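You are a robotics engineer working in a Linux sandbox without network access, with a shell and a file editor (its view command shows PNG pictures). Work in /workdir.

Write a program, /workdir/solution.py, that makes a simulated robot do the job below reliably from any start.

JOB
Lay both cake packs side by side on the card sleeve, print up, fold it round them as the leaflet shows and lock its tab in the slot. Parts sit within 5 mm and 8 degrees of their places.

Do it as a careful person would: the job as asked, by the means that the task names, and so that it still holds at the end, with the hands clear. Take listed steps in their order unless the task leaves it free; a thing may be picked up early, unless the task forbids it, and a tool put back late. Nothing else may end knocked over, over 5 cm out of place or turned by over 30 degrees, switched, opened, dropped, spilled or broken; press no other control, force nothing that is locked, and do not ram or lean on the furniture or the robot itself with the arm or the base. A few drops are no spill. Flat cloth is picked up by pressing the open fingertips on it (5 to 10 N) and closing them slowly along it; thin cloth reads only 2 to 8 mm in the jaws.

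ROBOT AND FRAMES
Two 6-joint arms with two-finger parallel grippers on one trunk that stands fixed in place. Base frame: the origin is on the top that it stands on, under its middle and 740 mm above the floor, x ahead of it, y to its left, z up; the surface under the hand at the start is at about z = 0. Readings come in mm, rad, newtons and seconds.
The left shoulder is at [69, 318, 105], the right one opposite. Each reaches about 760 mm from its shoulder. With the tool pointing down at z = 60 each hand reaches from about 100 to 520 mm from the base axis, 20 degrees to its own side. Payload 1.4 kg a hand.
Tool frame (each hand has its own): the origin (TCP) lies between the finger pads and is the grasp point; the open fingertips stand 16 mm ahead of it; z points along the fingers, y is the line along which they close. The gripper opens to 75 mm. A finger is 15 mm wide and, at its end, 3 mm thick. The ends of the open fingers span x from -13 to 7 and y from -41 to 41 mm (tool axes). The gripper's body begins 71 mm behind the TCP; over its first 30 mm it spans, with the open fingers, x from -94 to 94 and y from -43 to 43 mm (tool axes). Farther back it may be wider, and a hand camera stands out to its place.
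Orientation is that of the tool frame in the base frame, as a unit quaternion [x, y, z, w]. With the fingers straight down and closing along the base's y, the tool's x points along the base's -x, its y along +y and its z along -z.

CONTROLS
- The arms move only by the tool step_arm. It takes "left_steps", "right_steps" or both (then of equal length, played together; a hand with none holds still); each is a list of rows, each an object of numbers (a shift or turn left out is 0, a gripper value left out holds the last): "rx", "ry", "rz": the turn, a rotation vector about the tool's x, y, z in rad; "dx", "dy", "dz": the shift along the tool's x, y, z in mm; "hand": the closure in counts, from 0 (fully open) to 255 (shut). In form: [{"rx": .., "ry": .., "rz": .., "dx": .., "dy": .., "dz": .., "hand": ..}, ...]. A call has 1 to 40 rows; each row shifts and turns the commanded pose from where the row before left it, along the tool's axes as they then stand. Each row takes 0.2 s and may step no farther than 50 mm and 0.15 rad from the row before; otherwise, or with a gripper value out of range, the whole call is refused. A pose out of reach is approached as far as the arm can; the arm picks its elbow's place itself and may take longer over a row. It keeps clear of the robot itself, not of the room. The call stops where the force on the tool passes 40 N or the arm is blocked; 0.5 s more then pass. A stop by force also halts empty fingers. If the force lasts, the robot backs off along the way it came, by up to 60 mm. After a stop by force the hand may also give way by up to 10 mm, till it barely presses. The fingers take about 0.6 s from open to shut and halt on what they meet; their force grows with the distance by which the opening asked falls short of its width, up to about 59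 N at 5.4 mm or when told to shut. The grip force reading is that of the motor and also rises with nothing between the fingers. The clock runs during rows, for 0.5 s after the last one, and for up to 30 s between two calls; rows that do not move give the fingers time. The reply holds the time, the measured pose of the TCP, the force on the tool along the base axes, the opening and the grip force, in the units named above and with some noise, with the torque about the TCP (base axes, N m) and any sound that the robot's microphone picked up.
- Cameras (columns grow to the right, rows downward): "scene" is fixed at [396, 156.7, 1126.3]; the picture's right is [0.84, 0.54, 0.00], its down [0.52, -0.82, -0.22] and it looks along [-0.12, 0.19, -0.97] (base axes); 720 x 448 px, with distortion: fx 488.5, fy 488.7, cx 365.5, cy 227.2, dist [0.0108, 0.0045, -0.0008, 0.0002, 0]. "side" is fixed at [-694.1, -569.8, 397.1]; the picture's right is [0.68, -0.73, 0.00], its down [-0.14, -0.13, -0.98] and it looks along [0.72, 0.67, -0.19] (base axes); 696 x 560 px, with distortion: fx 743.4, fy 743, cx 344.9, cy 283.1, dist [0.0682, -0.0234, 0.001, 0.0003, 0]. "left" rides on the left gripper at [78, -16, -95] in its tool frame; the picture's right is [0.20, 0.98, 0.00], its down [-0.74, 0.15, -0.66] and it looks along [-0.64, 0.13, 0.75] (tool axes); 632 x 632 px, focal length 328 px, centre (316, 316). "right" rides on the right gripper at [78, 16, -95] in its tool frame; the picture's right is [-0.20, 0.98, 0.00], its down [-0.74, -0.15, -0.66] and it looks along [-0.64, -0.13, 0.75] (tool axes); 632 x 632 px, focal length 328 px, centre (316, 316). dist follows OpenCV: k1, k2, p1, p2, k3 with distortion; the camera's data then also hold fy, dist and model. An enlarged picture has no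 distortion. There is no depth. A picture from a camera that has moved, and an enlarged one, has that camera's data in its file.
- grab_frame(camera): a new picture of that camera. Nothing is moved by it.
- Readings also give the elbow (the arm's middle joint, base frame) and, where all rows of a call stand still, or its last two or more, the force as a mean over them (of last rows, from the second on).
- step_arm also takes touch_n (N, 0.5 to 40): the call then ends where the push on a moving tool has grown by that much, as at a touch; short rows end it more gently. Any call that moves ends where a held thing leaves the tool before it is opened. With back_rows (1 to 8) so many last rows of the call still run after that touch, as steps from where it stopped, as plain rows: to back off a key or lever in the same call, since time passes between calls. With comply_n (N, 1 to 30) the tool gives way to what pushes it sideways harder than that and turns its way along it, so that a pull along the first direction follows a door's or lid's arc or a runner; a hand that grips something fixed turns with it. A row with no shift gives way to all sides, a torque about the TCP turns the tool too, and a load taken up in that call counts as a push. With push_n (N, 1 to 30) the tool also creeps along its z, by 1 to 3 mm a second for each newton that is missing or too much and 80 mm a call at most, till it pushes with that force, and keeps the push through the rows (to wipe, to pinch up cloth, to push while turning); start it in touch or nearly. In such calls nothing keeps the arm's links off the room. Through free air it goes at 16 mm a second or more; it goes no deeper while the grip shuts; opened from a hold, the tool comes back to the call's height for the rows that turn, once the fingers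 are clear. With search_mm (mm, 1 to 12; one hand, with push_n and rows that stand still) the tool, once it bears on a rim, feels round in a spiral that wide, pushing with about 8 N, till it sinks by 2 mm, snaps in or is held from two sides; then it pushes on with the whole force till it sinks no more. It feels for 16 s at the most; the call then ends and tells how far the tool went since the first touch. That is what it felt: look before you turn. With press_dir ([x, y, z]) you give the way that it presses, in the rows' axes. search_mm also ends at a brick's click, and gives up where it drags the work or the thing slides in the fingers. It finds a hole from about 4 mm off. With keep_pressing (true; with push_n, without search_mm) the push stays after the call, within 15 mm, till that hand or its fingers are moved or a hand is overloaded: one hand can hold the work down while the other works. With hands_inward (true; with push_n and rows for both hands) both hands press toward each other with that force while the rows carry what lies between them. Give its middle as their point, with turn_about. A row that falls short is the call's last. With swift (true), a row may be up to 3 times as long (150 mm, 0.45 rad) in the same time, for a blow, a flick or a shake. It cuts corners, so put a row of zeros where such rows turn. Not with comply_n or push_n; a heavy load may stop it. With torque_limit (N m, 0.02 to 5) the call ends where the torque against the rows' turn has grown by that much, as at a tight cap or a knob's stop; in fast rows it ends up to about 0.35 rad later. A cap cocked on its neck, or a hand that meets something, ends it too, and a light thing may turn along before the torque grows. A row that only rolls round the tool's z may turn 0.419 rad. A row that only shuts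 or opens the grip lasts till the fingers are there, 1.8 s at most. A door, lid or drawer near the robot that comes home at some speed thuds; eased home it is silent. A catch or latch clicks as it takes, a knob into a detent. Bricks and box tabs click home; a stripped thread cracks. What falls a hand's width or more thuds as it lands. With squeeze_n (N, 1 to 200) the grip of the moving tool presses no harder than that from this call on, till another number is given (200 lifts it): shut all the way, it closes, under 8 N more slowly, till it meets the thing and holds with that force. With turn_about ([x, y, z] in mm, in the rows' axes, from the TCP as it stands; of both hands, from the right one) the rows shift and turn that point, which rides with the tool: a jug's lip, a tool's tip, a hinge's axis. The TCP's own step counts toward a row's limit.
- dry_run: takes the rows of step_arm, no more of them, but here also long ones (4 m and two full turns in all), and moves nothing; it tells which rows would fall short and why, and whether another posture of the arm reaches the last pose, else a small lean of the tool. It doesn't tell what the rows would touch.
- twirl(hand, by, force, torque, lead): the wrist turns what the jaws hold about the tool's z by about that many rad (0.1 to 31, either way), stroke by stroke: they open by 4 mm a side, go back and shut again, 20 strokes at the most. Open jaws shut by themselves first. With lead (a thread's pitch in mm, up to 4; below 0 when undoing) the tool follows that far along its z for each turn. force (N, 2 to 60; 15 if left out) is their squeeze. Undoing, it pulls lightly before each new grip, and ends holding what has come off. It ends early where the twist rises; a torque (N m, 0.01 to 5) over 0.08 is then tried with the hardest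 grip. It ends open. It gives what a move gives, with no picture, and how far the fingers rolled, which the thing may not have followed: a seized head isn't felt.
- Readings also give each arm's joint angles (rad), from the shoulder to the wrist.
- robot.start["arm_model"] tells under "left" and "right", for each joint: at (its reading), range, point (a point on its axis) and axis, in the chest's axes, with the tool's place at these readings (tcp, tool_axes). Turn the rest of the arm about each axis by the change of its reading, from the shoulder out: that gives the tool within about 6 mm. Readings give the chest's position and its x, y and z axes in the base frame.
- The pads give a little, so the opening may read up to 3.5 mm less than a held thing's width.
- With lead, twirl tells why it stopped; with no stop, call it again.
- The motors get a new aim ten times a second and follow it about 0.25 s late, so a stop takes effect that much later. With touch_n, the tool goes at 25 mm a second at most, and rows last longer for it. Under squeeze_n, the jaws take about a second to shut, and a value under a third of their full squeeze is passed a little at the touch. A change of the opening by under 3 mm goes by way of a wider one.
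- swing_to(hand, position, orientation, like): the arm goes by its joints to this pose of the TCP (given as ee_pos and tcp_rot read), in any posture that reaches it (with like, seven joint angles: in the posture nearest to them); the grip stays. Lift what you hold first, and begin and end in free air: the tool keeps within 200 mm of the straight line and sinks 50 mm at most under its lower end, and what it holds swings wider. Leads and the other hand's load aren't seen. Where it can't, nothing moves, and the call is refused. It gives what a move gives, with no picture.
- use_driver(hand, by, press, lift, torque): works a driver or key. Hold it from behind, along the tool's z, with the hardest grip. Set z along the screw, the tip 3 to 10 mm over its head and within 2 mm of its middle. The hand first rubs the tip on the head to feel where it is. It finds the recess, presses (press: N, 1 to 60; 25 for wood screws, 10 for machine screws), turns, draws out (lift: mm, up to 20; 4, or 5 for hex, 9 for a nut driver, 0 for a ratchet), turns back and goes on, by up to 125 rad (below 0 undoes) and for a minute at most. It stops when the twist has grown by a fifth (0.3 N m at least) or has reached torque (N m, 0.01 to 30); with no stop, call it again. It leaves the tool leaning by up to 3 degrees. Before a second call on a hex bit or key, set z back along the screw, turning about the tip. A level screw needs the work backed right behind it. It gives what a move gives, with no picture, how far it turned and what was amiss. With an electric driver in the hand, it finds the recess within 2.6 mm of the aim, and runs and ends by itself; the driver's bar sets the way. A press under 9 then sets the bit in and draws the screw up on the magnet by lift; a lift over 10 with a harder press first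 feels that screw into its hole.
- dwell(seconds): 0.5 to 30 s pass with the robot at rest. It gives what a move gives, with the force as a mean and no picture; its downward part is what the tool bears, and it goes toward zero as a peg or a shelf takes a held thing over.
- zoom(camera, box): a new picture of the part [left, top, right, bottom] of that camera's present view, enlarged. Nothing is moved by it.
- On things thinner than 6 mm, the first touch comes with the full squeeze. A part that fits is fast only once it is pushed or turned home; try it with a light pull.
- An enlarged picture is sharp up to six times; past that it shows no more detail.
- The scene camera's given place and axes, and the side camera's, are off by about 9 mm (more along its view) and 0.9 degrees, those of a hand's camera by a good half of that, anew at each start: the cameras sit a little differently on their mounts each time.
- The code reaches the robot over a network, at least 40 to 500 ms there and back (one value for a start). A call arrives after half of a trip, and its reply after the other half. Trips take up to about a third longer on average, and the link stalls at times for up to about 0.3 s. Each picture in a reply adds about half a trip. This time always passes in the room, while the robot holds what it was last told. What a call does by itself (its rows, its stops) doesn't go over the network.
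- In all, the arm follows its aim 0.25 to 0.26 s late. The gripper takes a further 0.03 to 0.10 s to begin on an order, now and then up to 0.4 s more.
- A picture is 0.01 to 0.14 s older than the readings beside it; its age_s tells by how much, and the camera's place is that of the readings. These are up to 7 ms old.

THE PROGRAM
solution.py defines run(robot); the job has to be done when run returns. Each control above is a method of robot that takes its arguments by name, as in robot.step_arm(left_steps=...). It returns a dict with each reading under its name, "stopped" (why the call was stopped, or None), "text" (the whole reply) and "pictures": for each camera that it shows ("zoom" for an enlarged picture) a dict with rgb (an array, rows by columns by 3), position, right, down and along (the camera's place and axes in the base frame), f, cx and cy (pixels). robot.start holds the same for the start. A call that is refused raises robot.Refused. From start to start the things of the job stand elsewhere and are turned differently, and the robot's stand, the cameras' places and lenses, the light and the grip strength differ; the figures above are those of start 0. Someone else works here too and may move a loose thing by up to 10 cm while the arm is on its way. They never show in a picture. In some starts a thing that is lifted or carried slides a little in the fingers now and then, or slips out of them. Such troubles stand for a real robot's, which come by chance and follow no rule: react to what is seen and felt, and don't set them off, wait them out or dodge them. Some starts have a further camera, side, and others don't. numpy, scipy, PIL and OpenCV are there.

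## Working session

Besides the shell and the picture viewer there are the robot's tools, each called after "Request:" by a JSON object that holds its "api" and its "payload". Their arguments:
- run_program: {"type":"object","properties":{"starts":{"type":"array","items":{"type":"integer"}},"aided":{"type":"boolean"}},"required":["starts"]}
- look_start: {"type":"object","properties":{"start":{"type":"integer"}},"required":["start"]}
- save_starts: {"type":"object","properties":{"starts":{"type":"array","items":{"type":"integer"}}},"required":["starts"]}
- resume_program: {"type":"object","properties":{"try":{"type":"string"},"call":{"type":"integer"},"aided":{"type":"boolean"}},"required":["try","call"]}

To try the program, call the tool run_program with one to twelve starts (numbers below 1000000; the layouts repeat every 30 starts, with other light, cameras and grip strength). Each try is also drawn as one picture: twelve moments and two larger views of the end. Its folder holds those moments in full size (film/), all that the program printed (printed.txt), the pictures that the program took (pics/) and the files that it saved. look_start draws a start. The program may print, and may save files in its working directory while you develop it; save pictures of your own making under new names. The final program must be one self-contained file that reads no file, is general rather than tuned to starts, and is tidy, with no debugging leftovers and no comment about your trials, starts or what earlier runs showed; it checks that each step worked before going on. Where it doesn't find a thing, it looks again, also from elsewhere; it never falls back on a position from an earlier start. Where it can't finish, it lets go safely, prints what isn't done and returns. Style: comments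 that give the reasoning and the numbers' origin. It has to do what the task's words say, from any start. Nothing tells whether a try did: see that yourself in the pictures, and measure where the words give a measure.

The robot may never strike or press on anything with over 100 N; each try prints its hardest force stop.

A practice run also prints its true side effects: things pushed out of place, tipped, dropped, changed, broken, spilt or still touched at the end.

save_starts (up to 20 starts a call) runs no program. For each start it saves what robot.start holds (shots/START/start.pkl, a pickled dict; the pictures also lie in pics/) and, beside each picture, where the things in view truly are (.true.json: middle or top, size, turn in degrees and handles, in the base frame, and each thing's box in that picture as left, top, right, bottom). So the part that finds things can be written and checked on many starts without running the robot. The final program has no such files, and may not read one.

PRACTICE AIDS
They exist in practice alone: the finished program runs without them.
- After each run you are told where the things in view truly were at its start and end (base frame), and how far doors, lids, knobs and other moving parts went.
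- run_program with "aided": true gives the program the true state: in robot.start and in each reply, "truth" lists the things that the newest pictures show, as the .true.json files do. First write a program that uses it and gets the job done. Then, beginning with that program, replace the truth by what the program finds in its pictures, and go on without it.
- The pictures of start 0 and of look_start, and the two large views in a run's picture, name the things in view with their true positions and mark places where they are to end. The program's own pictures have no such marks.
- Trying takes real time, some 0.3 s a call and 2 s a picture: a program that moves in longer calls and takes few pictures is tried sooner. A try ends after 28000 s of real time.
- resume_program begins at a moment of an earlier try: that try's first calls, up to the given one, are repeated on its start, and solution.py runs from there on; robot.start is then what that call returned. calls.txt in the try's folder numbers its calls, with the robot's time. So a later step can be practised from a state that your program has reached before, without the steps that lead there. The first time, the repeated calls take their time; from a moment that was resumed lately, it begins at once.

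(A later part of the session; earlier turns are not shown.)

```bash
cd /workdir; cat src/e_motion.py src/f_cell.py
```

```text
# ---------------------------------------------------------------------------- moving the arm

def pose_read(reply, name):
    T = shift(*reply[name + '_ee_pos'])
    T[:3, :3] = Rotation.from_quat(reply[name + '_tcp_rot']).as_matrix()
    return T


ARM_NAMES = {1: 'left', -1: 'right'}


class Arm:
    """Drives one arm so that its joints come to read what is asked for.

    Friction leaves each joint short of its command, and weight pulls it down. Both are
    learnt from the moves through free air and added to the commands.
    """

    def __init__(self, robot, side, weight_torques):
        self.robot, self.side, self.name = robot, side, ARM_NAMES[side]
        self.weight_torques = weight_torques
        self.clicked = False
        self.take(robot.start)
        self.aim = links(self.q, side)[-1]          # the commanded pose that rows start from
        self.goal, self.heading, self.trim = self.q, np.zeros(6), np.zeros(6)
        # The sums of a ridge regression for each joint, on heading, weight and a constant.
        self.squares, self.products = np.array([np.diag([0.2, 1.0, 0.5])] * 6), np.zeros((6, 3))

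    def take(self, reply):
        self.q = joints_for(pose_read(reply, self.name), self.side)
        self.width = reply[self.name + '_grip_width']
        self.clicked |= 'click' in reply['text']

    def causes(self):
        return np.stack([self.heading, self.weight_torques(self.goal), np.ones(6)], -1)

    def lead(self):
        """How far the command has to be ahead of the goal."""
        return (np.linalg.solve(self.squares, self.products[..., None])[..., 0] * self.causes()).sum(-1)

    def learn(self):
        causes, lag = self.causes(), joints_for(self.aim, self.side) - self.q
        if np.abs(lag).max() < 0.1:
            self.squares = self.squares + causes[:, :, None] * causes[:, None]
            self.products = self.products + causes * lag[:, None]

    def head_for(self, q, change, least, force=(0, 0, 0)):
        """The rows that take the command on to this goal."""
        self.heading = np.where(np.abs(change) > least, np.sign(change), self.heading)
        self.goal, rows = q, []
        command = links(q + self.lead() + self.trim + bearing(q, self.side, force), self.side)[-1]
        for T in straight(self.aim, command, 45, 0.14):
            step = vector_of(inv(self.aim) @ T).tolist()
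            rows.append(dict(zip(('dx', 'dy', 'dz', 'rx', 'ry', 'rz'), step)))
            self.aim = T
        return rows

    def send(self, rows, **options):
        for first in range(0, len(rows), 40):
            reply = self.robot.step_arm(**{self.name + '_steps': rows[first:first + 40]}, **options)
            self.take(reply)
            short = [line for line in reply['text'].splitlines() if 'out of reach' in line]
            if reply['stopped'] or short:
                # Either ends the call, and the robot's command then lies where the hand has got to.
                self.aim, self.goal, self.trim = links(self.q, self.side)[-1], self.q, np.zeros(6)
                raise Setback(reply['stopped'] or short[0])

    @staticmethod
    def closure(width):
        return int(np.clip(round(255 * (1 - width / OPEN)), 0, 255))

    def follow(self, path, width=None, force=(0, 0, 0), **options):
        """Go through these postures, one to a row, with this opening and pushing so hard."""
        if not (slack(path) > -0.05).all():
            raise Setback('the hand cannot reach that far')
        rows = [row for q, push in zip(path, np.broadcast_to(force, (len(path), 3)))
                for row in self.head_for(q, q - self.goal, 4e-4, push)]
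        if width is not None:
            rows[0]['hand'] = self.closure(width)
        self.send(rows, **options)

    def grip(self, width, squeeze=200):
        self.send([{'hand': self.closure(width)}, {}], squeeze_n=squeeze)

    def miss(self):
        """How far (mm) the fingertips are from their goal."""
        tips = placed(links(np.array([self.q, self.goal]), self.side)[-1], FINGERTIPS)
        return norm(tips[0] - tips[1], axis=-1).max()

    def settle(self, within=1.2):
        """Trim the command till the hand is there. Only for a hand that touches nothing."""
        for _ in range(3):
            if self.miss() < within:
                break
            if self.miss() > 25:
                raise Setback('the hand is held back')
            error = self.goal - self.q
            self.trim = self.trim + 0.9 * error
            self.send(self.head_for(self.goal, error, 3e-3))


# ---------------------------------------------------------------------- looking and moving

SLEEVE, PACKS = 0, (1, 2)
NAMES = 'the sleeve', 'a pack', 'a pack'


class Cell:
    """The robot with what it knows: how it looks at things and gets from place to place."""

    def __init__(self, robot):
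        self.robot = robot
        scene = self.scene_picture(robot.start['pictures']['scene'])
        self.leaflet, share = find_leaflet(scene, scene.given)
        if share < 0.3:
            raise Setback('the leaflet is not to be seen')
        # The arm on whose side most of the green and yellow lies does the job.
        cells = on_table(grid(np.arange(-400, 700, 6), np.arange(-800, 800, 6)))
        coloured = scene.mask.any(0) & ~leaflet_blot(scene, scene.given, self.leaflet)
        cells = cells[scene.at(coloured, scene.pixels(scene.given, cells))]
        if not len(cells):
            raise Setback('nothing lies on the table')
        self.standing = np.median(cells[:, :2], 0)
        side = 1 if self.standing[Y] > 0 else -1
        self.idle = joints_for(pose_read(robot.start, ARM_NAMES[-side]), -side)
        azimuth = np.arctan2(*(self.standing - arm_base(side))[::-1])
        self.belief = Belief(side, np.array([-side * azimuth, 0.5, 1.7, 0.8, np.pi / 2, 0]))
        self.arm = Arm(robot, side, self.belief.weight_torques)
        self.lens = Picture(robot.start['pictures'][self.arm.name])
        self.mount = inv(pose_read(robot.start, self.arm.name)) @ self.lens.given
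        self.scenes, self.lost, self.margin = [scene], {SLEEVE, *PACKS}, 40
        self.guesses = []       # the hinge angles that the card may have, till it is seen again
        self.measure_room()

    @staticmethod
    def scene_picture(data):
        picture = Picture(data)
        picture.mount, picture.joints = None, None
        return picture.sort_colours(picture.given, on_table(grid(range(-200, 300, 12), range(-300, 300, 12))))

    def measure_room(self):
        """Find leaflet and table anew, with the scene camera's pose as it is now known."""
        camera = self.belief.camera(self.scenes[0])
        self.leaflet = max((find_leaflet(picture, camera, self.leaflet) for picture in self.scenes[:3]),
                           key=lambda found: found[1])[0]
        table = Table(self.scenes[:3], camera, self.leaflet, [self.standing])
        self.room = Room(self.belief, self.leaflet, table, self.idle)

    # ---- moving

    def tool(self):
        return self.belief.tool(self.arm.q)

    def boxes(self, things):
        boxes = zip(self.belief.boxes(self.arm.q), BOX_HALF, BOX_THING)
        return [(T, half) for T, half, thing in boxes if thing in things]

    def obstacles(self):
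        maybe = [box for folds in self.guesses
                 for box in zip(self.belief.things()[SLEEVE] @ panel_frames(folds)[2:], BOX_HALF[2:])]
        return [TABLE_BOX] + maybe + self.boxes({SLEEVE, *PACKS} - self.lost - {self.belief.held})

    def load(self):
        return self.belief.things()[self.belief.held] if self.belief.held else None

    def travel(self, q, width=None):
        """Go round all obstacles to this posture, and take up this opening on the way."""
        arm = self.arm
        path = self.room.route(arm.goal, q, self.margin, arm.width if width is None else width,
                               self.obstacles(), self.load())
        self.belief.leave(norm(q - arm.goal))
        arm.trim = np.zeros(6)
        arm.follow(path, width)
        arm.learn()
        if arm.miss() > 40:
            raise Setback('the hand did not get there')

    def travel_to(self, tool, width=None):
        q = self.belief.readings_for(tool)
        if not slack(q) > 0:
            raise Setback('the hand cannot reach that far')
        self.travel(q, width)

    def glide(self, tools, width=None, **options):
        start = self.arm.goal
        self.arm.follow(self.belief.readings_for(np.asarray(tools)), width, **options)
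        self.belief.leave(norm(self.arm.goal - start))

    def go(self, tool, step=12.0, width=None, **options):
        """Go straight to this pose."""
        self.glide(straight(self.belief.tool(self.arm.goal), tool, step, 0.008 * step), width, **options)

    def rise(self, mm, step=12.0, width=None):
        self.go(shift(z=mm) @ self.belief.tool(self.arm.goal), step, width)

    def press(self, tool, newtons):
        """Bear down on what lies at about this pose. Returns the pose at which the hand rests."""
        self.go(shift(z=5) @ tool)
        self.arm.settle(1.5)
        self.glide(shift(z=[2, 0, 0, 0]) @ tool, force=np.outer([0, 0, 0.5, 1], DOWN * newtons))
        # Asking for the pose that it has come to relaxes the wrist, so both fingers bear alike.
        self.glide([self.tool()], force=DOWN * newtons)
        return self.tool()

    # ---- looking

    def hand_picture(self):
        reply = self.robot.grab_frame(camera=self.arm.name)
        self.arm.clicked |= 'click' in reply['text']
        picture = Picture(reply['pictures'][self.arm.name])
        picture.mount = self.mount
        picture.joints = joints_for(picture.given @ inv(self.mount), self.arm.side)
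        camera = self.belief.camera(picture)
        cells = camera[:2, 3] + grid(range(-400, 400, 12), range(-400, 400, 12))
        picture.sort_colours(camera, on_table(cells[self.room.table.inside(cells).min(-1) > 20]))
        mount = self.mount @ pose(self.belief.x[Belief.AT['mount']])
        picture.blind = (leaflet_blot(picture, camera, self.leaflet)
                         | gripper_blot(picture, mount, self.arm.width))
        return picture

    def glance(self, things=(SLEEVE, *PACKS)):
        """Look from where the hand is. Returns the things that showed well."""
        picture = self.hand_picture()
        if self.arm.width > OPEN - 1:
            self.belief.see_fingertips(picture)
        things = [thing for thing in things if thing not in self.lost]
        if self.guesses:
            self.belief.choose_folds(picture, things, self.guesses)
        shown, self.doubted = self.belief.see(picture, things)
        if SLEEVE in shown:
            self.guesses = []
        return shown

    def viewpoint(self, points, unlike=()):
        """A nearby posture from which the hand's camera sees these points, other than `unlike`."""
        room, lens, middle = self.room, self.lens, points.mean(0)
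        lens.light = lens.rgb[..., 0]
        hidden = gripper_blot(lens, self.mount, OPEN)
        boxes = self.obstacles()

        def score(q):
            camera = room.frames(q)[-1] @ self.mount
            uv = lens.pixels(camera, points)
            ray = camera[:, :3, 3] - middle
            distance = norm(ray, axis=-1)
            sight = middle + ray[:, None] * np.array([[0.25], [0.5], [0.75]])
            merit = (16 * (lens.shows(uv, 25) & ~lens.at(hidden, uv)).mean(-1)
                     + 2 * (ray * -camera[:, :3, Z]).sum(-1) / distance
                     + 5 * np.minimum(ray[:, Z] / distance, 0.75) - distance / 120
                     - 5 * (leaflet_distance(sight, self.leaflet).min(-1) < 30)
                     - 0.7 * norm(q - self.arm.goal, axis=-1)
                     - np.maximum(max(self.margin + 5, 28) - room.clearance(q, OPEN, boxes), 0) / 3)
            for before in unlike:
                merit += 2.5 * np.minimum(norm((q - before)[:, 3:], axis=-1), 1.2)
            return merit
        return search(score, self.arm.goal, 0.5, 60, 80)[0]

    def outline(self, things):
        return np.concatenate([placed(T, CORNERS * half) for T, half in self.boxes(things)])

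    def look(self, things):
        """Measure these things with the hand's camera; those that don't show are searched for."""
        tried, wanted = [], set(things)
        for _ in range(5):
            self.find()
            self.travel(self.viewpoint(self.outline(wanted), tried), OPEN)
            tried.append(self.arm.goal)
            wanted -= self.glance()
            if not wanted:
                return
            if len(tried) > 1:
                self.lost |= wanted & self.doubted
        raise Setback(f'{NAMES[min(wanted)]} cannot be made out')

    def step_aside(self, points):
        """Lift the arm out of the scene camera's view of these points."""
        scene, boxes = self.scenes[0], self.obstacles()
        spots = scene.pixels(scene.given, points)

        def score(q):
            P = self.room.balls(q, OPEN)[0]
            apart = norm(scene.pixels(scene.given, P[:, :15, None]) - spots, axis=-1).min(1)
            return (np.minimum(apart, 70).mean(-1) / 8 - 0.5 * norm(q - self.arm.goal, axis=-1)
                    - np.maximum(130 - P[..., Z].min(-1), 0) / 10
                    - np.maximum(self.margin + 25 - self.room.clearance(q, OPEN, boxes), 0) / 2)
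        self.travel(search(score, self.arm.goal, 0.6, 30, 64)[0], OPEN)

    def pick_out(self, picture, camera):
        """Search a picture for the lost things. Returns hints at those still lost."""
        ignored = softened(leaflet_blot(picture, camera, self.leaflet)) > 0.05
        hints = []
        for thing in sorted(self.lost):
            if thing == SLEEVE and self.guesses:
                continue
            if thing == SLEEVE:
                middle, share = find_oblong(picture, camera, GREEN, [np.ptp(SLEEVE_ENDS), CARD_WIDTH, CARD], ignored)
                ends = spot_of(flat(middle) @ turn(Z, np.array([0, np.pi])) @ shift(-SLEEVE_MIDDLE))
                slots = [slot_showing(picture, camera, end) for end in ends]
                spot, found = ends[np.argmax(slots)], share > 0.6 and abs(slots[0] - slots[1]) > 0.05
            else:
                for other in set(PACKS) - self.lost:
                    ignored = ignored | (softened(picture.blot(camera, self.outline([other]))) > 0.1)
                spot, share = find_oblong(picture, camera, YELLOW, PACK, ignored)
                found = share > 0.55
            if found:
                self.lost.remove(thing)
                self.belief.put(thing, flat(spot), [25, 25, 0, 0, 0, 0.12])
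                self.belief.see(picture, [thing])
            elif share > 0.1:
                hints.append(spot)
        if self.lost == {SLEEVE} and self.guesses:
            # A creased sleeve is no plain oblong, but it lies under the packs.
            first, second = self.belief.spots()[1:]
            under = flat(np.r_[(first + second)[:2] / 2, first[2]]) @ turn(Z, rad([-90, 90]))
            ways = under @ shift(-PACK_PLACES.mean())
            tails = picture.pixels(camera, placed(ways, grid([75, 100, 125], [-20, 20], [20, 70])))
            self.belief.put(SLEEVE, ways[picture.at(picture.mask[GREEN], tails).mean(-1).argmax()],
                            [6, 6, 0, 0, 0, 0.06])
            self.lost.clear()
        return hints

    def find(self):
        """Find the lost things: with the scene camera and the arm aside, or with the hand's."""
        hiding, tried, hints = [], [], []
        for attempt in range(8):
            if not self.lost:
                return
            if attempt % 2 and hints:
                round_it = placed(flat(hints[0]), on_table(grid([-150, 50, 250], [-80, 80])))
                self.travel(self.viewpoint(round_it, tried), OPEN)
                tried.append(self.arm.goal)
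                picture = self.hand_picture()
            else:
                hiding.append(self.room.balls(self.arm.q, OPEN)[0][:15])
                self.step_aside(np.concatenate(hiding + [on_table(np.tile(self.standing, (15, 1)))]))
                picture = self.scene_picture(self.robot.grab_frame(camera='scene')['pictures']['scene'])
                picture.joints = self.arm.q
                picture.blind = leaflet_blot(picture, self.belief.camera(picture), self.leaflet)
                self.scenes.append(picture)
                if len(self.scenes) == 2:
                    self.measure_room()
            hints = self.pick_out(picture, self.belief.camera(picture)) or hints
        raise Setback(f'{NAMES[min(self.lost)]} is not to be found')

    def survey(self):
        """Find everything, and calibrate the arm on views with the wrist in different postures."""
        self.find()
        tried = []
        for things in ((SLEEVE, *PACKS), (SLEEVE,), PACKS, (SLEEVE,)):
            self.travel(self.viewpoint(self.outline(things), tried), OPEN)
            tried.append(self.arm.goal)
            self.glance()
        self.belief.pin_world()
        self.measure_room()
        self.margin = 14
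```

```bash
cd /workdir; sed -n 30,42p runs/045_start21/calls.txt | cut -c1-400; cat src/a_geometry.py
```

```text
30 110.6 s step_arm
31 111.4 s step_arm
32 112.8 s step_arm
33 113.6 s step_arm
34 120.0 s step_arm
35 121.0 s step_arm
36 122.8 s step_arm
37 126.1 s step_arm
38 126.2 s grab_frame
39 134.4 s step_arm
40 135.4 s step_arm
41 142.8 s step_arm
42 142.8 s grab_frame
"""Twin pack: lay two cake packs on a card sleeve, fold it round them and lock its tab.

One arm does the job:
  1. find table, leaflet, sleeve and packs, and calibrate the arm on them with its camera;
  2. slide the sleeve to where the hand has room for the whole fold;
  3. lay the packs on the base panel and close the gap between them;
  4. pinch the tab wall and crease the hinges, so that the card stays curled;
  5. push the curled card over the packs and steer the tab into its slot.

Lengths are in mm and poses are 4 x 4 matrices; most functions take whole arrays of them.
"""
from contextlib import suppress

import cv2
import numpy as np
from scipy.ndimage import map_coordinates
from scipy.sparse import coo_matrix
from scipy.sparse.csgraph import dijkstra
from scipy.spatial.transform import Rotation


class Setback(Exception):
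    """A step did not come off. It may be tried again after a new look."""


# ------------------------------------------------------------------------------ geometry

X, Y, Z = range(3)
rad, inv, norm = np.radians, np.linalg.inv, np.linalg.norm


def shift(x=0.0, y=0.0, z=0.0):
    x, y, z = np.broadcast_arrays(x, y, z)
    T = np.zeros(x.shape + (4, 4)) + np.eye(4)
    T[..., X, 3], T[..., Y, 3], T[..., Z, 3] = x, y, z
    return T


def turn(axis, angle):
    T = np.zeros(np.shape(angle) + (4, 4)) + np.eye(4)
    i, j = (axis + 1) % 3, (axis + 2) % 3
    T[..., i, i] = T[..., j, j] = np.cos(angle)
    T[..., j, i] = np.sin(angle)
    T[..., i, j] = -T[..., j, i]
    return T


def flat(spot):
    """The pose on the table for [x, y, yaw]."""
    spot = np.asarray(spot, float)
    return shift(spot[..., 0], spot[..., 1]) @ turn(Z, spot[..., 2])


def spot_of(T):
    return np.stack([T[..., X, 3], T[..., Y, 3], np.arctan2(T[..., Y, X], T[..., X, X])], -1)


def pose(v):
    """The pose for [x, y, z, rotation vector]."""
    T = shift(v[..., 0], v[..., 1], v[..., 2])
    R = Rotation.from_rotvec(v[..., 3:].reshape(-1, 3)).as_matrix()
    T[..., :3, :3] = R.reshape(v.shape[:-1] + (3, 3))
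    return T


def vector_of(T):
    return np.r_[T[:3, 3], Rotation.from_matrix(T[:3, :3]).as_rotvec()]


def placed(T, points):
    """Points (n x 3) given in the frames T, in the frame that T is given in."""
    return np.asarray(points, float) @ np.swapaxes(T[..., :3, :3], -1, -2) + T[..., None, :3, 3]


def wrapped(angle, period=2 * np.pi):
    return (angle + period / 2) % period - period / 2


def grid(*axes):
    return np.stack(np.meshgrid(*axes, indexing='ij'), -1).reshape(-1, len(axes)).astype(float)


def box_distance(points, half):
    """Signed distance from a box round the origin with these half sizes."""
    d = np.abs(points) - half
    return norm(np.maximum(d, 0), axis=-1) + np.minimum(d.max(-1), 0)


def straight(A, B, step=15.0, angle=0.1):
    """Poses along the straight way from A (left out) to B."""
    v = vector_of(inv(A) @ B)
    n = int(max(norm(v[:3]) / step, norm(v[3:]) / angle)) + 1
    return A @ pose(np.arange(1, n + 1)[:, None] / n * v)


def between(waypoints, steps):
    """Rows that lead through the waypoints, no column changing by more than its step."""
    waypoints = np.array(waypoints, float)
    return np.concatenate([np.linspace(a, b, int(np.max(np.abs(b - a) / steps)) + 2)[1:]
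                           for a, b in zip(waypoints, waypoints[1:])])


def search(score, middle, spread, rounds=40, crowd=150):
    """The best point of a rugged score, by differential evolution."""
    rng = np.random.default_rng(0)
    x = middle + rng.normal(size=(4 * crowd, len(middle))) * spread
    x[0] = middle
    s = score(x)
    keep = np.argsort(-s)[:crowd]
    x, s = x[keep], s[keep]
    for _ in range(rounds):
        good = x[np.argsort(-s)[rng.integers(crowd // 8, size=crowd)]]
        a, b = x[rng.integers(crowd, size=(2, crowd))]
        trial = x + rng.uniform(0.3, 0.9, (crowd, 1)) * (good - x + a - b)
        t = score(trial)
        better = t > s
        x[better], s[better] = trial[better], t[better]
    return x[s.argmax()], s.max()


# ------------------------------------------------------------------------------- the arm

# Link lengths and joint ranges are those of robot.start['arm_model'], whose third joint is
# fixed and is left out. side is +1 for the left arm and -1 for the right one.
JOINT_LOW = np.array([-2.583, -1.536, 0.035, -1.536, 0.035, -2.059])
JOINT_HIGH = np.array([3.019, 2.059, 3.054, 1.536, 3.107, 2.059])
WRIST_TO_TOOL = turn(Y, np.pi / 2) @ shift(44, 0, 166.3)
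TIP = 16.0      # the fingertips stand this far ahead of the TCP
OPEN = 75.0
DOWN = np.array([0.0, 0.0, -1.0])
STIFFNESS = np.array([100, 100, 100, 10, 10, 10])   # N m per rad that a joint trails its command


def arm_base(side):
    return np.array([60.0, 300.0 * side])


def links(q, side):
    """The frames of upper arm, forearm, wrist and tool."""
    q = np.moveaxis(q, -1, 0)
    upper = shift(*arm_base(side), 105) @ turn(Z, -side * q[0]) @ shift(20) @ turn(Y, q[1])
    fore = upper @ shift(z=264) @ turn(Y, q[2] - np.pi / 2)
    wrist = fore @ shift(245, 0, 60) @ turn(Y, q[3])
    tool = wrist @ shift(74) @ turn(Z, side * (q[4] - np.pi / 2)) @ turn(X, -side * q[5])
    return upper, fore, wrist, tool @ WRIST_TO_TOOL


def joints_for(tool, side):
    """The joint angles, elbow up, for a pose of the tool; nan where it is out of reach."""
    T = shift(*-arm_base(side), -105) @ tool @ inv(WRIST_TO_TOOL)
    swing = np.arctan2(T[..., Y, 3], T[..., X, 3])
    T = turn(Z, -swing) @ T
    yaw = np.arcsin(np.clip(T[..., Y, X], -1, 1))
    pitch = wrapped(np.arctan2(-T[..., Z, X], T[..., X, X]) - np.pi / 2) + np.pi / 2
    rest = turn(Z, -yaw) @ turn(Y, -pitch) @ T
    roll = np.arctan2(rest[..., Z, Y], rest[..., Y, Y])
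    out, up = T[..., X, 3] - 20 - 74 * np.cos(pitch), T[..., Z, 3] + 74 * np.sin(pitch)
    a, b, c = 264, np.hypot(245, 60), np.hypot(out, up)
    with np.errstate(invalid='ignore'):
        shoulder = np.arctan2(out, up) - np.arccos((a * a + c * c - b * b) / (2 * a * c))
        elbow = np.arccos((c * c - a * a - b * b) / (2 * a * b)) + np.arctan2(60, 245)
    return np.stack([-side * swing, shoulder, elbow, pitch - shoulder - elbow + np.pi / 2,
                     np.pi / 2 + side * yaw, -side * roll], -1)


def bearing(q, side, force):
    """How far the command has to be ahead of a posture for the fingertips to push with a force."""
    near = q[..., None, :] + np.r_[np.zeros((1, 6)), 1e-4 * np.eye(6)]
    tips = placed(links(near, side)[-1], [[0, 0, TIP]])[..., 0, :] / 1000
    levers = (tips[..., 1:, :] - tips[..., :1, :]) / 1e-4
    return (levers * np.asarray(force)[..., None, :]).sum(-1) / STIFFNESS


def slack(q):
    """How far (rad) the joints are from the ends of their ranges."""
    room = np.minimum(q - JOINT_LOW, JOINT_HIGH - q)
    # A nearly stretched elbow turns small errors of reach into large ones of angle.
    room[..., 2] -= 0.6 * (q[..., 2] < np.pi / 2)
    # joints_for holds only with the wrist in front of the base's axis and not bent over backwards.
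    shoulder, fore, pitch = np.moveaxis(np.cumsum(q[..., 1:4], -1), -1, 0)
    out = 20 + 264 * np.sin(shoulder) + 245 * np.sin(fore) - 60 * np.cos(fore) + 74 * np.sin(pitch)
    return np.nan_to_num(np.min([room.min(-1), (out - 50) / 400, pitch - 0.5], 0), nan=-9.0)
```

```bash
cd /workdir; grep -n -B4 -A10 "out of reach" runs/045_start19/log.txt | cut -c1-220; grep -l "out of reach" runs/*/log.txt | tail -20; grep -rn "swing_to" dev/*.py runs/*/solution.py 2>/dev/null | head -5
```

```text
39-27 see hand [0, 1, 2] ok[1, 2] no[] [ 0 82 43]/[ 0 85 44] 0.5s jump[ 0.4  1.2 -1.3] B[  68 -125  100] f[ 0  0 20] P(-370.4,235.5,20/45) P(-372.0,92.3,20/46)
40-        T[  70 -131  100] f[0, 0, 20] P(-370.2,232.8,20/45) P(-370.1,89.6,20/46)
41-plan [  68.2 -124.8] 100.0 -> [  30.7 -649.6] 2.0 room [-29.3  36. ] cam 1.0 len 855 aside []
42-27 > slide [267s]
43:Setback: right hand out of reach, approached as far as the arm can: row 26 (row 26: the arm would meet the robot's body; short by 15.0 mm and 0.07 rad)
44-28 > let_go [297s]
45-29 < let_go B[-278.8   25.6   93.9] A[-231.9  -26.    86.5] w70.2 miss0.5 F[0.1, -0.6, -0.3] T[  70 -131  100] f[0, 0, 20] P(-370.2,232.8,20/45) P(-409.0,7.1,20/45)
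46-30 travel miss 1.6 lag [-5.6  0.9 -7.  -3.9  6.6  2. ] head [-1  1 -1  1  1  1] err [-5.9 -3.5  1.  -7.1 -0.7 -1.4]
47-31 see hand [0, 1, 2] ok[1, 2] no[] [  0 106 104]/[  0 106 104] 1.3s jump[ 0.2  0.2 -0.7] B[  68 -125  100] f[ 0  0 20] P(-369.9,235.3,20/45) P(-410.1,10.1,20/44)
48-        T[  70 -131  100] f[0, 0, 20] P(-370.2,232.8,20/45) P(-409.0,7.1,20/45)
49-32 travel miss 4.3 lag [ 1.1  2.7  2.1 -2.   2.1  1.2] head [ 1  1 -1 -1 -1  1] err [-0.4  4.2  9.6 -2.2  3.2 -1.9]
50-33 see hand [0, 1, 2] ok[0] no[] [207   0   0]/[218   0   0] 0.6s jump[-1.2 -1.1 -0.6] B[  67 -124  100] f[ 0  0 19] P(-370.9,234.9,20/45) P(-411.3,9.7,20/44)
51-        T[  70 -131  100] f[0, 0, 20] P(-370.2,232.8,20/45) P(-409.0,7.1,20/45)
52-33 > bring_sleeve [322s]
53-plan [  67. -124.] 100.0 -> [  15.8 -649.6] -0.0 room [-28.8  35.9] cam 1.0 len 989 aside []
runs/039_start1/log.txt
runs/039_start10/log.txt
runs/039_start4/log.txt
runs/039_start6/log.txt
runs/039_start8/log.txt
runs/042_start6/log.txt
runs/045_start19/log.txt
runs/045_start21/log.txt
dev/e1.py:13:    r=robot.swing_to(hand='left',position=[330,300,150],orientation=Rot.from_matrix(down(0.5)).as_quat().tolist()); print(r['text']); a.take(r); a.cp=np.array([330,300,150.]);a.cR=down(0.5); a.show('swing')
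dev/lib0.py:81:    r=a.robot.swing_to(hand=a.side,position=list(map(float,p)),orientation=Rot.from_matrix(R).as_quat().tolist()); a.take(r); a.cp,a.cR=np.array(p,float),R
runs/005_start27/solution.py:52:    r=robot.swing_to(hand='left',position=[330,300,150],orientation=Rot.from_matrix(down(0.5)).as_quat().tolist()); print(r['text']); a.take(r); a.cp=np.array([330,300,150.]);a.cR=down(0.5); a.show('swing')
runs/006_start29/solution.py:80:    r=a.robot.swing_to(hand=a.side,position=list(map(float,p)),orientation=Rot.from_matrix(R).as_quat().tolist()); a.take(r); a.cp,a.cR=np.array(p,float),R
runs/007_start29/solution.py:80:    r=a.robot.swing_to(hand=a.side,position=list(map(float,p)),orientation=Rot.from_matrix(R).as_quat().tolist()); a.take(r); a.cp,a.cR=np.array(p,float),R
```

```bash
cd /workdir; cat src/g_job.py
```

```text
# ------------------------------------------------------------------------------------ the job

GAP = 7.0       # left between the packs at first, for the finger that sets the second one down
STAGGER = 23.0  # so far below the one on the top, a fingertip has good leverage on the tab wall
LOCKED_FOLDS, SPRUNG_FOLDS = rad([86.0, 94.0, 86.0]), rad([55.0, 55.0, 72.0])
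RESTING_FOLDS = [CURLED_FOLDS, FLAT_FOLDS, rad([3, 3, 66]), rad([22, 15, 66]), SPRUNG_FOLDS, LOCKED_FOLDS]


class Job(Cell):
    """The steps of the job. Each looks at how things stand, so it can be begun again."""

    creased = False

    def sleeve(self):
        return self.belief.things()[SLEEVE]

    def camera_side(self):
        """The hand works from the side of the sleeve that its arm is on."""
        return np.sign(placed(inv(self.sleeve()), [[*self.room.base, 0]])[0, Y])

    def hand_at(self, x, z, lean, tilt, finger=0.0):
        return self.sleeve() @ hand_at(x, z, lean, tilt, self.camera_side(), finger=finger)

    def on_sleeve(self, pack):
        """A pack's x and y in the sleeve's frame, and its angle from lying crosswise."""
        x, y, yaw = spot_of(inv(self.sleeve()) @ self.belief.things()[pack])
        return np.array([x, y, wrapped(yaw - np.pi / 2, np.pi)])

    def disturb(self, mm, degrees):
        """Allow for the sleeve having moved so much, and the packs on it by a third of that."""
        for thing, share in (SLEEVE, 1), (PACKS[0], 1 / 3), (PACKS[1], 1 / 3):
            self.belief.loosen(thing, share * mm, share * degrees)

    # ---- sliding the sleeve

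    def bring_sleeve(self):
        """Slide the flat sleeve to a place where the hand has room for the whole fold."""
        for strokes in range(36):
            sleeve, *packs = self.belief.spots()
            path, aside = self.slides.plan(sleeve, packs)
            here, there = self.room.folding_room(path[[0, -1]])[0]
            gap = max(sleeve_to_pack(sleeve, pack) for pack in packs)
            if gap > 22 and here > max(min(there - 5 - strokes, 24), 0):
                return
            if aside:
                self.carry(PACKS[aside[0][0]], inv(self.sleeve()) @ flat(aside[0][1]))
            else:
                self.slide(SLEEVE, self.slides.stroke(path, packs), *SLEEVE_PRESSES)
        raise Setback('the sleeve does not get to a place with room for folding')

    def slide(self, thing, spots, presses, width, newtons):
        """Slide a thing through these spots under the two fingertips, as far as they have room."""
        moves = inv(flat(spots[0])) @ flat(spots)
        tools = flat(spots)[:, None] @ presses
        # The friction on the table, about 0.4 of the push, would tip the soft wrist.
        ways = np.gradient(placed(tools, FINGERTIPS), axis=0)
        pushes = DOWN + 0.4 * (ways / (norm(ways, axis=-1, keepdims=True) + 0.01)).mean(-2)
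        boxes = self.boxes(set(PACKS) - {thing})
        room = np.stack([self.room.pressing_room(tools, width, n * pushes, boxes) for n in newtons], 1)
        room[0] = np.minimum(room[0], [self.room.pressing_room(tools[0], width, n * DOWN) for n in newtons])
        room[0] = np.minimum(room[0], self.room.room_for(shift(z=30) @ tools[0], width))
        room = np.minimum.accumulate(room)
        merit = ((np.minimum(room, 15) + 15 * (room > -3)).clip(0).sum(0)
                 * np.linspace(1, 0.7, len(presses)) * np.power(newtons, 0.4)[:, None])
        hard, way = np.unravel_index(merit.argmax(), merit.shape)
        press, done = presses[way], room[:, hard, way] > -3
        if done.sum() < 2:
            raise Setback(f'the fingers cannot get at {NAMES[thing]}')
        self.travel_to(shift(z=30) @ flat(spots[0]) @ press, width)
        self.glance()
        if thing in self.doubted:
            raise Setback(f'{NAMES[thing]} is not where it was')
        if Slides.apart(spots[0], self.belief.spots()[thing]) > 12:
            return
        start = self.belief.things()[thing]
        pressed = self.press(start @ press, newtons[hard])
        try:
            self.glide(start @ moves[done] @ inv(start) @ pressed, force=newtons[hard] * pushes[done, way])
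        finally:
            slid = spot_of(inv(start) @ self.tool() @ inv(pressed) @ start)
            self.belief.put(thing, start @ flat(slid))
            self.belief.loosen(thing, 5 + 0.1 * norm(slid[:2]) + 20 * abs(slid[2]), 3 + 15 * abs(slid[2]))
        self.debug(('stroke', spot_of(moves[done][-1]), slid, newtons[hard], way))
        self.draw_back()
        self.look([thing])

    # ---- laying the packs

    def drag_out(self, pack):
        """Drag a pack that no grip fits to where the hand has room."""
        spot, other = self.belief.spots()[[pack, 3 - pack]]
        angle, length = rad(np.arange(0, 360, 15)), np.arange(0, 125, 5)[:, None]
        spots = spot + length[..., None] * np.c_[np.cos(angle), np.sin(angle), 0 * angle]
        free = self.room.resting_room(spots, other)
        merit = np.minimum(self.room.upright_room(spots), 30) + np.minimum(free, 15) - length / 20
        merit[~np.logical_and.accumulate(free > np.minimum(free[0], 0) - 3) | (length < 20)] = -np.inf
        last, way = np.unravel_index(merit.argmax(), merit.shape)
        if not last:
            raise Setback('a pack is out of reach')
        self.slide(pack, spots[:last + 1, way], *PACK_PRESSES)

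    def choose_grip(self, pack, place):
        """A grip and opening that fit where the pack is and is to go, and the place for it."""
        T, places = self.belief.things()[pack], place @ turn(Z, np.array([0, np.pi]))
        q = self.room.joints_for(T @ GRIPS)
        there = self.room.joints_for((self.sleeve() @ places)[:, None] @ GRIPS)
        room = np.minimum(self.room.gripping_room(T, GRIPS),
                          self.room.gripping_room(self.sleeve() @ places, GRIPS))
        merit = np.minimum(room, 30) - 20 * AWKWARD - 2 * np.nan_to_num(norm(there - q, axis=-1))
        # A leaning grip tips the pack a little: good enough to park it, not to lay it in place.
        merit[(room < -4) | (place[Z, 3] > CARD / 2) & (AWKWARD > 1)] = -np.inf
        widths = np.array([OPEN, 64, 56])
        beside = np.array([self.room.clearance(q, width, self.boxes(set(PACKS) - {pack}))
                           for width in widths])
        merit = merit + (2 * np.minimum(beside, 0) + widths[:, None] / 4)[:, None]
        width, way, grip = np.unravel_index(merit.argmax(), merit.shape)
        if not np.isfinite(merit.max()):
            return None
        return GRIPS[grip], widths[width], places[way]

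    def pick_up(self, pack, place):
        """Grip a pack and lift it. Returns its place, turned the way that suits the grip."""
        for _ in range(4):
            choice, before = self.choose_grip(pack, place), self.belief.spots()[pack]
            if choice is None:
                return None
            grip, width, turned = choice
            self.travel_to(shift(z=HOVER - GRIP_HEIGHT) @ self.belief.things()[pack] @ grip, width)
            # The last look comes this late, because someone may have moved it meanwhile.
            if pack not in self.glance():
                self.rise(40)
                self.look([pack])
            if norm((self.belief.spots()[pack] - before) * [1, 1, 60]) < 8:
                break
        T = self.belief.things()[pack]
        self.go(shift(z=HOVER - GRIP_HEIGHT - 6) @ T @ grip)
        self.arm.settle(1.2 if width < OPEN else 3)
        self.go(T @ grip, 8)
        self.belief.loosen(pack, 2, 2)
        if self.tool()[Z, 3] > (T @ grip)[Z, 3] + 9:
            raise Setback('the fingers came down on something')
        self.arm.settle(2.5)
        self.arm.grip(0, squeeze=15)
        if not self.holds_pack():
            self.belief.loosen(pack, 20, 10)
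            raise Setback('the fingers did not get the pack')
        # The pads centre it and line it up; along them it stays as it lay.
        held = vector_of(inv(grip) @ inv(T) @ self.tool()) * [1, 0, 1, 0, 1, 0]
        self.belief.put(pack, inv(grip @ pose(held)), [5, 0.5, 3, 0.02, 0.07, 0.02])
        self.belief.held = pack
        self.rise(24, 8)
        return turned

    def holds_pack(self):
        # The pads give, so a pack reads up to 3.5 mm less than its width; held askew it reads more.
        return PACK[Y] - 4.5 < self.arm.width < PACK[Y] + 10

    def check_hold(self):
        if not self.holds_pack():
            raise Setback('the pack slipped out of the fingers')

    def release(self, height, width, spread=2.0):
        """Open the hand and rise. The pack is then below it, to within about `spread` mm."""
        pack, T = self.belief.held, self.tool() @ self.load()
        self.belief.held = None
        self.belief.put(pack, shift(z=height) @ flat(spot_of(T)), [spread, spread, 0, 0, 0, spread / 50])
        self.arm.grip(width)
        self.rise(HOVER - GRIP_HEIGHT, 6)

    def carry(self, pack, place, aside=0.0):
        """Move a pack to this pose in the sleeve's frame, coming in from `aside` along its x."""
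        turned = self.pick_up(pack, place)
        if turned is None:
            sleeve, *packs = self.belief.spots()
            cost, spot = self.slides.parking(packs[pack - 1], packs[2 - pack], sleeve[None])
            if cost == np.inf or place[Z, 3] < CARD / 2:
                return self.drag_out(pack)
            return self.carry(pack, inv(self.sleeve()) @ flat(spot))

        def over(height, x=0.0):
            return self.sleeve() @ shift(x, 0, height) @ turned @ inv(self.load())

        self.check_hold()
        self.travel_to(over(22, aside))
        self.check_hold()
        self.glance()
        self.go(over(22))
        self.arm.settle()
        self.go(over(5), 6)
        self.arm.settle(0.9)
        self.check_hold()
        self.go(over(-2), 3)
        self.release(place[Z, 3], PACK[Y] + (4 if aside else 12))
        self.belief.loosen(SLEEVE, 1, 0.5)
        if pack not in self.glance():
            self.look([pack])

    def lies_at(self, pack, x, play=2.5):
        return (np.abs(self.on_sleeve(pack) - [x, 0, 0]) < [play, 2.5, rad(4)]).all()

    def lay_packs(self):
        """Lay the packs crosswise on the base panel, the one next to the hinges first."""
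        places = PACK_PLACES + [GAP / 2, -GAP / 2]
        for _ in range(8):
            first, second = sorted(PACKS, key=lambda pack: norm(self.on_sleeve(pack)[:2] - [36, 0]))
            if self.lies_at(first, places[0] - 1.5, 4) and self.lies_at(second, places[1] + 1.5, 4):
                return
            if self.lies_at(first, places[0]):
                x = self.on_sleeve(first)[X] - PACK[Y] - GAP
                self.carry(second, shift(x, 0, CARD) @ turn(Z, np.pi / 2), aside=-15)
            else:
                self.carry(first, shift(places[0], 0, CARD) @ turn(Z, np.pi / 2))
        raise Setback('the packs do not come to lie in their places')

    def pack_places(self):
        return sorted((self.on_sleeve(pack)[X] for pack in PACKS), reverse=True)

    def inspect(self):
        """Measure the packs against the sleeve's lip, which most other views hide."""
        self.travel_to(self.hand_at(*INSPECTING), OPEN)
        if len(self.glance()) < 3:
            raise Setback('packs and sleeve cannot be made out')

    def snug_packs(self):
        """Draw the packs together and off the slot. The folded walls do the last mm or two."""
        for _ in range(3):
            near, far = self.pack_places()
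            if near - far < PACK[Y] + 3 or far > PACK_PLACES[1] - 1:
                break
            # One fingertip bears on each pack, and closing the hand slides both inward.
            tool = self.hand_at((near + far) / 2, CARD + PACK[Z], 90, 10)
            self.travel_to(shift(z=16) @ tool, OPEN)
            self.press(tool, 5)
            self.arm.grip(OPEN - (near - far - PACK[Y]) - 2)
            self.rise(20, 6)
            self.belief.loosen(SLEEVE, 2, 1)
            for pack in PACKS:
                self.belief.loosen(pack, 2.5, 1)
            self.inspect()

    # ---- folding

    def see_folds(self, guesses):
        """Measure the hinges, which are likely to be near one of these guesses."""
        self.belief.bend(guesses[0], 8)
        self.guesses = list(guesses)
        self.look([SLEEVE, *PACKS])

    def curled(self):
        """Whether the top stands steep enough to be pushed over, with its tab wall bent."""
        side, top, tab = np.degrees(self.belief.folds())
        return side + top > 48 and tab > 52

    def locked(self):
        return np.abs(self.belief.folds() - LOCKED_FOLDS).max() < rad(12)

    def crease(self):
        """Pinch the tab wall and bend the hinges so far that the card stays curled."""
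        if self.curled():
            return
        folds = np.degrees(self.belief.folds())
        tilt = pinch_tilt(self.camera_side(), self.arm.side)
        lean = max(folds.sum(), PINCH_LEAN)

        def astride(along):
            # Opened by 26 mm, with the lower fingertip no nearer to the table than 3 mm.
            x, z, _ = on_panel(folds, 3, along)
            return self.hand_at(x, max(z, 3 + 13 * np.cos(rad(lean))), lean, tilt)

        self.travel_to(shift(z=25) @ astride(62), 26)
        self.creased = True
        self.go(astride(62))
        # The hand's errors are other ones in this slanting posture, so it looks once more.
        self.glance([SLEEVE])
        self.debug(('astride', 62))
        folds = np.degrees(self.belief.folds())
        self.go(astride(45), 6)
        self.arm.settle()
        self.go(astride(18), 8)
        self.debug(('astride', 18))
        folds[2] += lean - folds.sum()
        self.go(self.hand_at(*on_panel(folds, 3, PINCH_DEPTH), tilt), 3, width=0, squeeze_n=200)
        self.arm.grip(0)
        # Card reads 1.1 to 1.4 mm in the jaws, and nothing reads 0.
        pinched = 0.5 < self.arm.width < 4
        self.debug(('pinched', 0))
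        for goal in CREASING:
            if not 0.5 < self.arm.width < 4:
                break
            self.glide([self.hand_at(*on_panel(row, 3, PINCH_DEPTH), tilt)
                        for row in between([folds, goal], [2.5, 3, 6])])
            folds = np.array(goal, float)
        self.belief.bend(rad(folds), 8)
        self.debug(('creased', 0))
        self.arm.grip(30 if pinched else 20)
        self.go(self.hand_at(*on_panel(folds, 3, 75), tilt), 8)
        self.disturb(9, 4)
        self.see_folds(RESTING_FOLDS[:4])
        if not self.curled():
            raise Setback('the card does not stay curled')

    def tips_at(self, top, outer):
        """The pose and opening with one fingertip at `top` and one at `outer` (x, z)."""
        across = np.subtract(top, outer)
        lean = 90 + np.degrees(np.arctan2(across[1], across[0]))
        return self.hand_at(*np.add(top, outer) / 2, lean, LOCK_TILT), norm(across)

    def move_tips(self, top, outer):
        tool, width = self.tips_at(top, outer)
        self.go(tool, 5, width if abs(width - self.arm.width) > 1 else None)

    def see_tab(self):
        """Where (x, z) the end of the tab is now."""
        self.disturb(2, 1)
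        self.belief.bend(self.belief.folds().copy(), 4)
        if SLEEVE not in self.glance():
            raise Setback('the tab cannot be made out')
        return (panel_frames(self.belief.folds())[3] @ shift(PANELS[3] / 2 + TAB))[[X, Z], 3]

    def nip(self, width, narrower, lift):
        """Close the hand a little and lift it, with its fingertips still STAGGER apart in height."""
        tool = self.belief.tool(self.arm.goal)
        lean = np.arcsin(STAGGER / narrower) - np.arcsin(STAGGER / width)
        pivot = shift(*placed(tool, [[0, 0, TIP]])[0]) @ turn(Z, self.belief.spots()[SLEEVE, 2])
        self.go(shift(z=lift) @ pivot @ turn(Y, -lean) @ inv(pivot) @ tool, 4, narrower)

    def tuck_in(self, width):
        """Lower the tab into the slot by sight. Returns whether it clicked."""
        # The arm can't make small sideways moves, but the opening can: each mm of closing
        # brings the tab 1.4 mm inward. It sinks 1.5 mm for each mm that the hand does.
        aim, self.arm.clicked = SLOT, False
        for _ in range(16):
            x, z = self.see_tab()
            self.debug(('tab', x, z, aim))
            if self.arm.clicked:
                break
            if z < 7.5 and abs(aim - x) < 0.8:
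                hover = self.belief.tool(self.arm.goal)
                self.glide(shift(z=np.array([-0.4, -0.7, -0.7]) * z) @ hover,
                           force=np.outer([0, 0.5, 1], 3 * DOWN))
                if self.arm.clicked:
                    break
                aim -= np.clip(self.see_tab()[0] - SLOT, -1.5, 1.5)
                self.debug(('missed', aim))
                self.go(shift(z=1.5) @ hover, 3)
            elif z < CARD + 0.7:
                self.rise(2.5)
            else:
                narrower = np.clip(width - np.clip((aim - x) / 1.4, -4, 4), 33, 62)
                self.nip(width, narrower, min(5.5 - z, 0) / 1.5)
                width = narrower
        return self.arm.clicked

    def lock(self):
        """Push the curled card over the packs and steer the tab into the slot."""
        if self.locked():
            return
        self.crease()
        side, top = np.degrees(self.belief.folds()[:2])
        stages = [(side, top, np.interp(side + top, [48, 66, 160], [38, 50, 80]))]
        stages += [stage for stage in PUSHING_OVER if stage[0] + stage[1] > side + top + 10]
        self.travel_to(self.hand_at(*on_panel((side, top, 0), 2, 68, 28)[:2], stages[0][2], 36), 0)
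        self.disturb(2, 1)
        self.belief.bend(SPRUNG_FOLDS, 8)
        self.glide([self.hand_at(*on_panel((side, top, 0), 2, 68, 3)[:2], lean, LOCK_TILT)
                    for side, top, lean in between([stages[0]] + stages, [2.5, 3, 3])])
        # One fingertip holds the top down, but still 12 mm above the packs so that the tab
        # clears the lip. The other opens, comes down outside the tab wall and bends it square.
        top = np.array([-5.0, 58.0])
        self.go(self.hand_at(*top, 88, LOCK_TILT), 5)
        self.arm.settle(2)
        self.glide([self.hand_at(*top, 88, LOCK_TILT, width / 2) for width in (20, 40, 58)], 58)
        for outer in (-60, 47), (-55, 40), (-51, 36), (-48, top[1] - STAGGER):
            self.move_tips(top, outer)
        self.belief.bend(rad([82, 89, 86]), 5)
        clicked = self.tuck_in(norm(top - outer))
        self.go(self.hand_at(top[X], 52, 110, LOCK_TILT, 32), 6, width=64)
        self.go(self.hand_at(-28, 120, 110, LOCK_TILT, 32))
        self.see_folds([LOCKED_FOLDS, SPRUNG_FOLDS][::1 if clicked else -1])
        if not self.locked():
            raise Setback('the tab did not lock')

    def retire(self):
        self.step_aside(self.outline(PACKS))

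    def debug(self, tag):
        pass

    # ---- setbacks

    def draw_back(self):
        """Take the fingers 45 mm off the work: along themselves, or else where there is room."""
        tool = self.belief.tool(self.arm.goal)
        outward = np.r_[tool[:2, 3] - self.room.base, 0] / norm(tool[:2, 3] - self.room.base)
        ways = np.array([-tool[:3, Z] + DOWN / -2, -DOWN, outward - DOWN, -outward - DOWN])
        ways = ways / norm(ways, axis=-1, keepdims=True) * np.arange(0, 50, 9)[:, None, None]
        tools = shift(*np.moveaxis(ways, -1, 0)) @ tool
        room = self.room.clearance(self.belief.readings_for(tools), self.arm.width)
        free = np.logical_and.accumulate(room > np.minimum(room[0], 0) - 3)
        way = free.sum(0).argmax()
        self.glide(tools[free[:, way], way])

    def let_go(self):
        """Set down what is held, and take the fingers off the work, as far as that goes."""
        if self.belief.held and self.holds_pack():
            with suppress(Setback):
                self.rise(-(self.tool() @ self.load())[Z, 3], 5)
        with suppress(Setback):
            if not self.belief.held:
                self.arm.grip(min(self.arm.width + 8, OPEN))
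            elif self.holds_pack():
                self.release(CARD / 2, PACK[Y] + 12, 4)
            else:
                self.release(CARD / 2, OPEN, 15)
        if self.tool()[Z, 3] < (200 if self.creased else 80):
            with suppress(Setback):
                self.draw_back()

    def persist(self, step):
        """Do a step; after a setback let go, look at everything anew and try again."""
        for attempt in range(10):
            try:
                if attempt:
                    self.let_go()
                    self.disturb(9, 4)
                    if self.creased:
                        self.guesses = [self.belief.folds().copy()] + RESTING_FOLDS
                    self.look([SLEEVE, *PACKS])
                return step(self)
            except (Setback, self.robot.Refused) as setback:
                print('Setback:', setback)
                if "robot's body" in str(setback):
                    self.room.wariness += 3
        raise Setback('it kept going wrong')

    def prepare(self):
        self.survey()
        self.slides = Slides(self.room)


def run(robot):
    steps = {'finding the things': Job.prepare, 'making room for the fold': Job.bring_sleeve,
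             'laying the packs on the sleeve': Job.lay_packs,
             'drawing the packs together': Job.snug_packs, 'folding and locking': Job.lock,
             'taking the hand away': Job.retire}
    job, left = None, list(steps)
    try:
        job = Job(robot)
        for name, step in steps.items():
            job.persist(step)
            left.remove(name)
    except Setback as setback:
        print(f"Giving up, as {setback}. Not done: {', '.join(left)}.")
        if job:
            job.let_go()
    else:
        print('Both packs are in the sleeve, and its tab is locked.')
```

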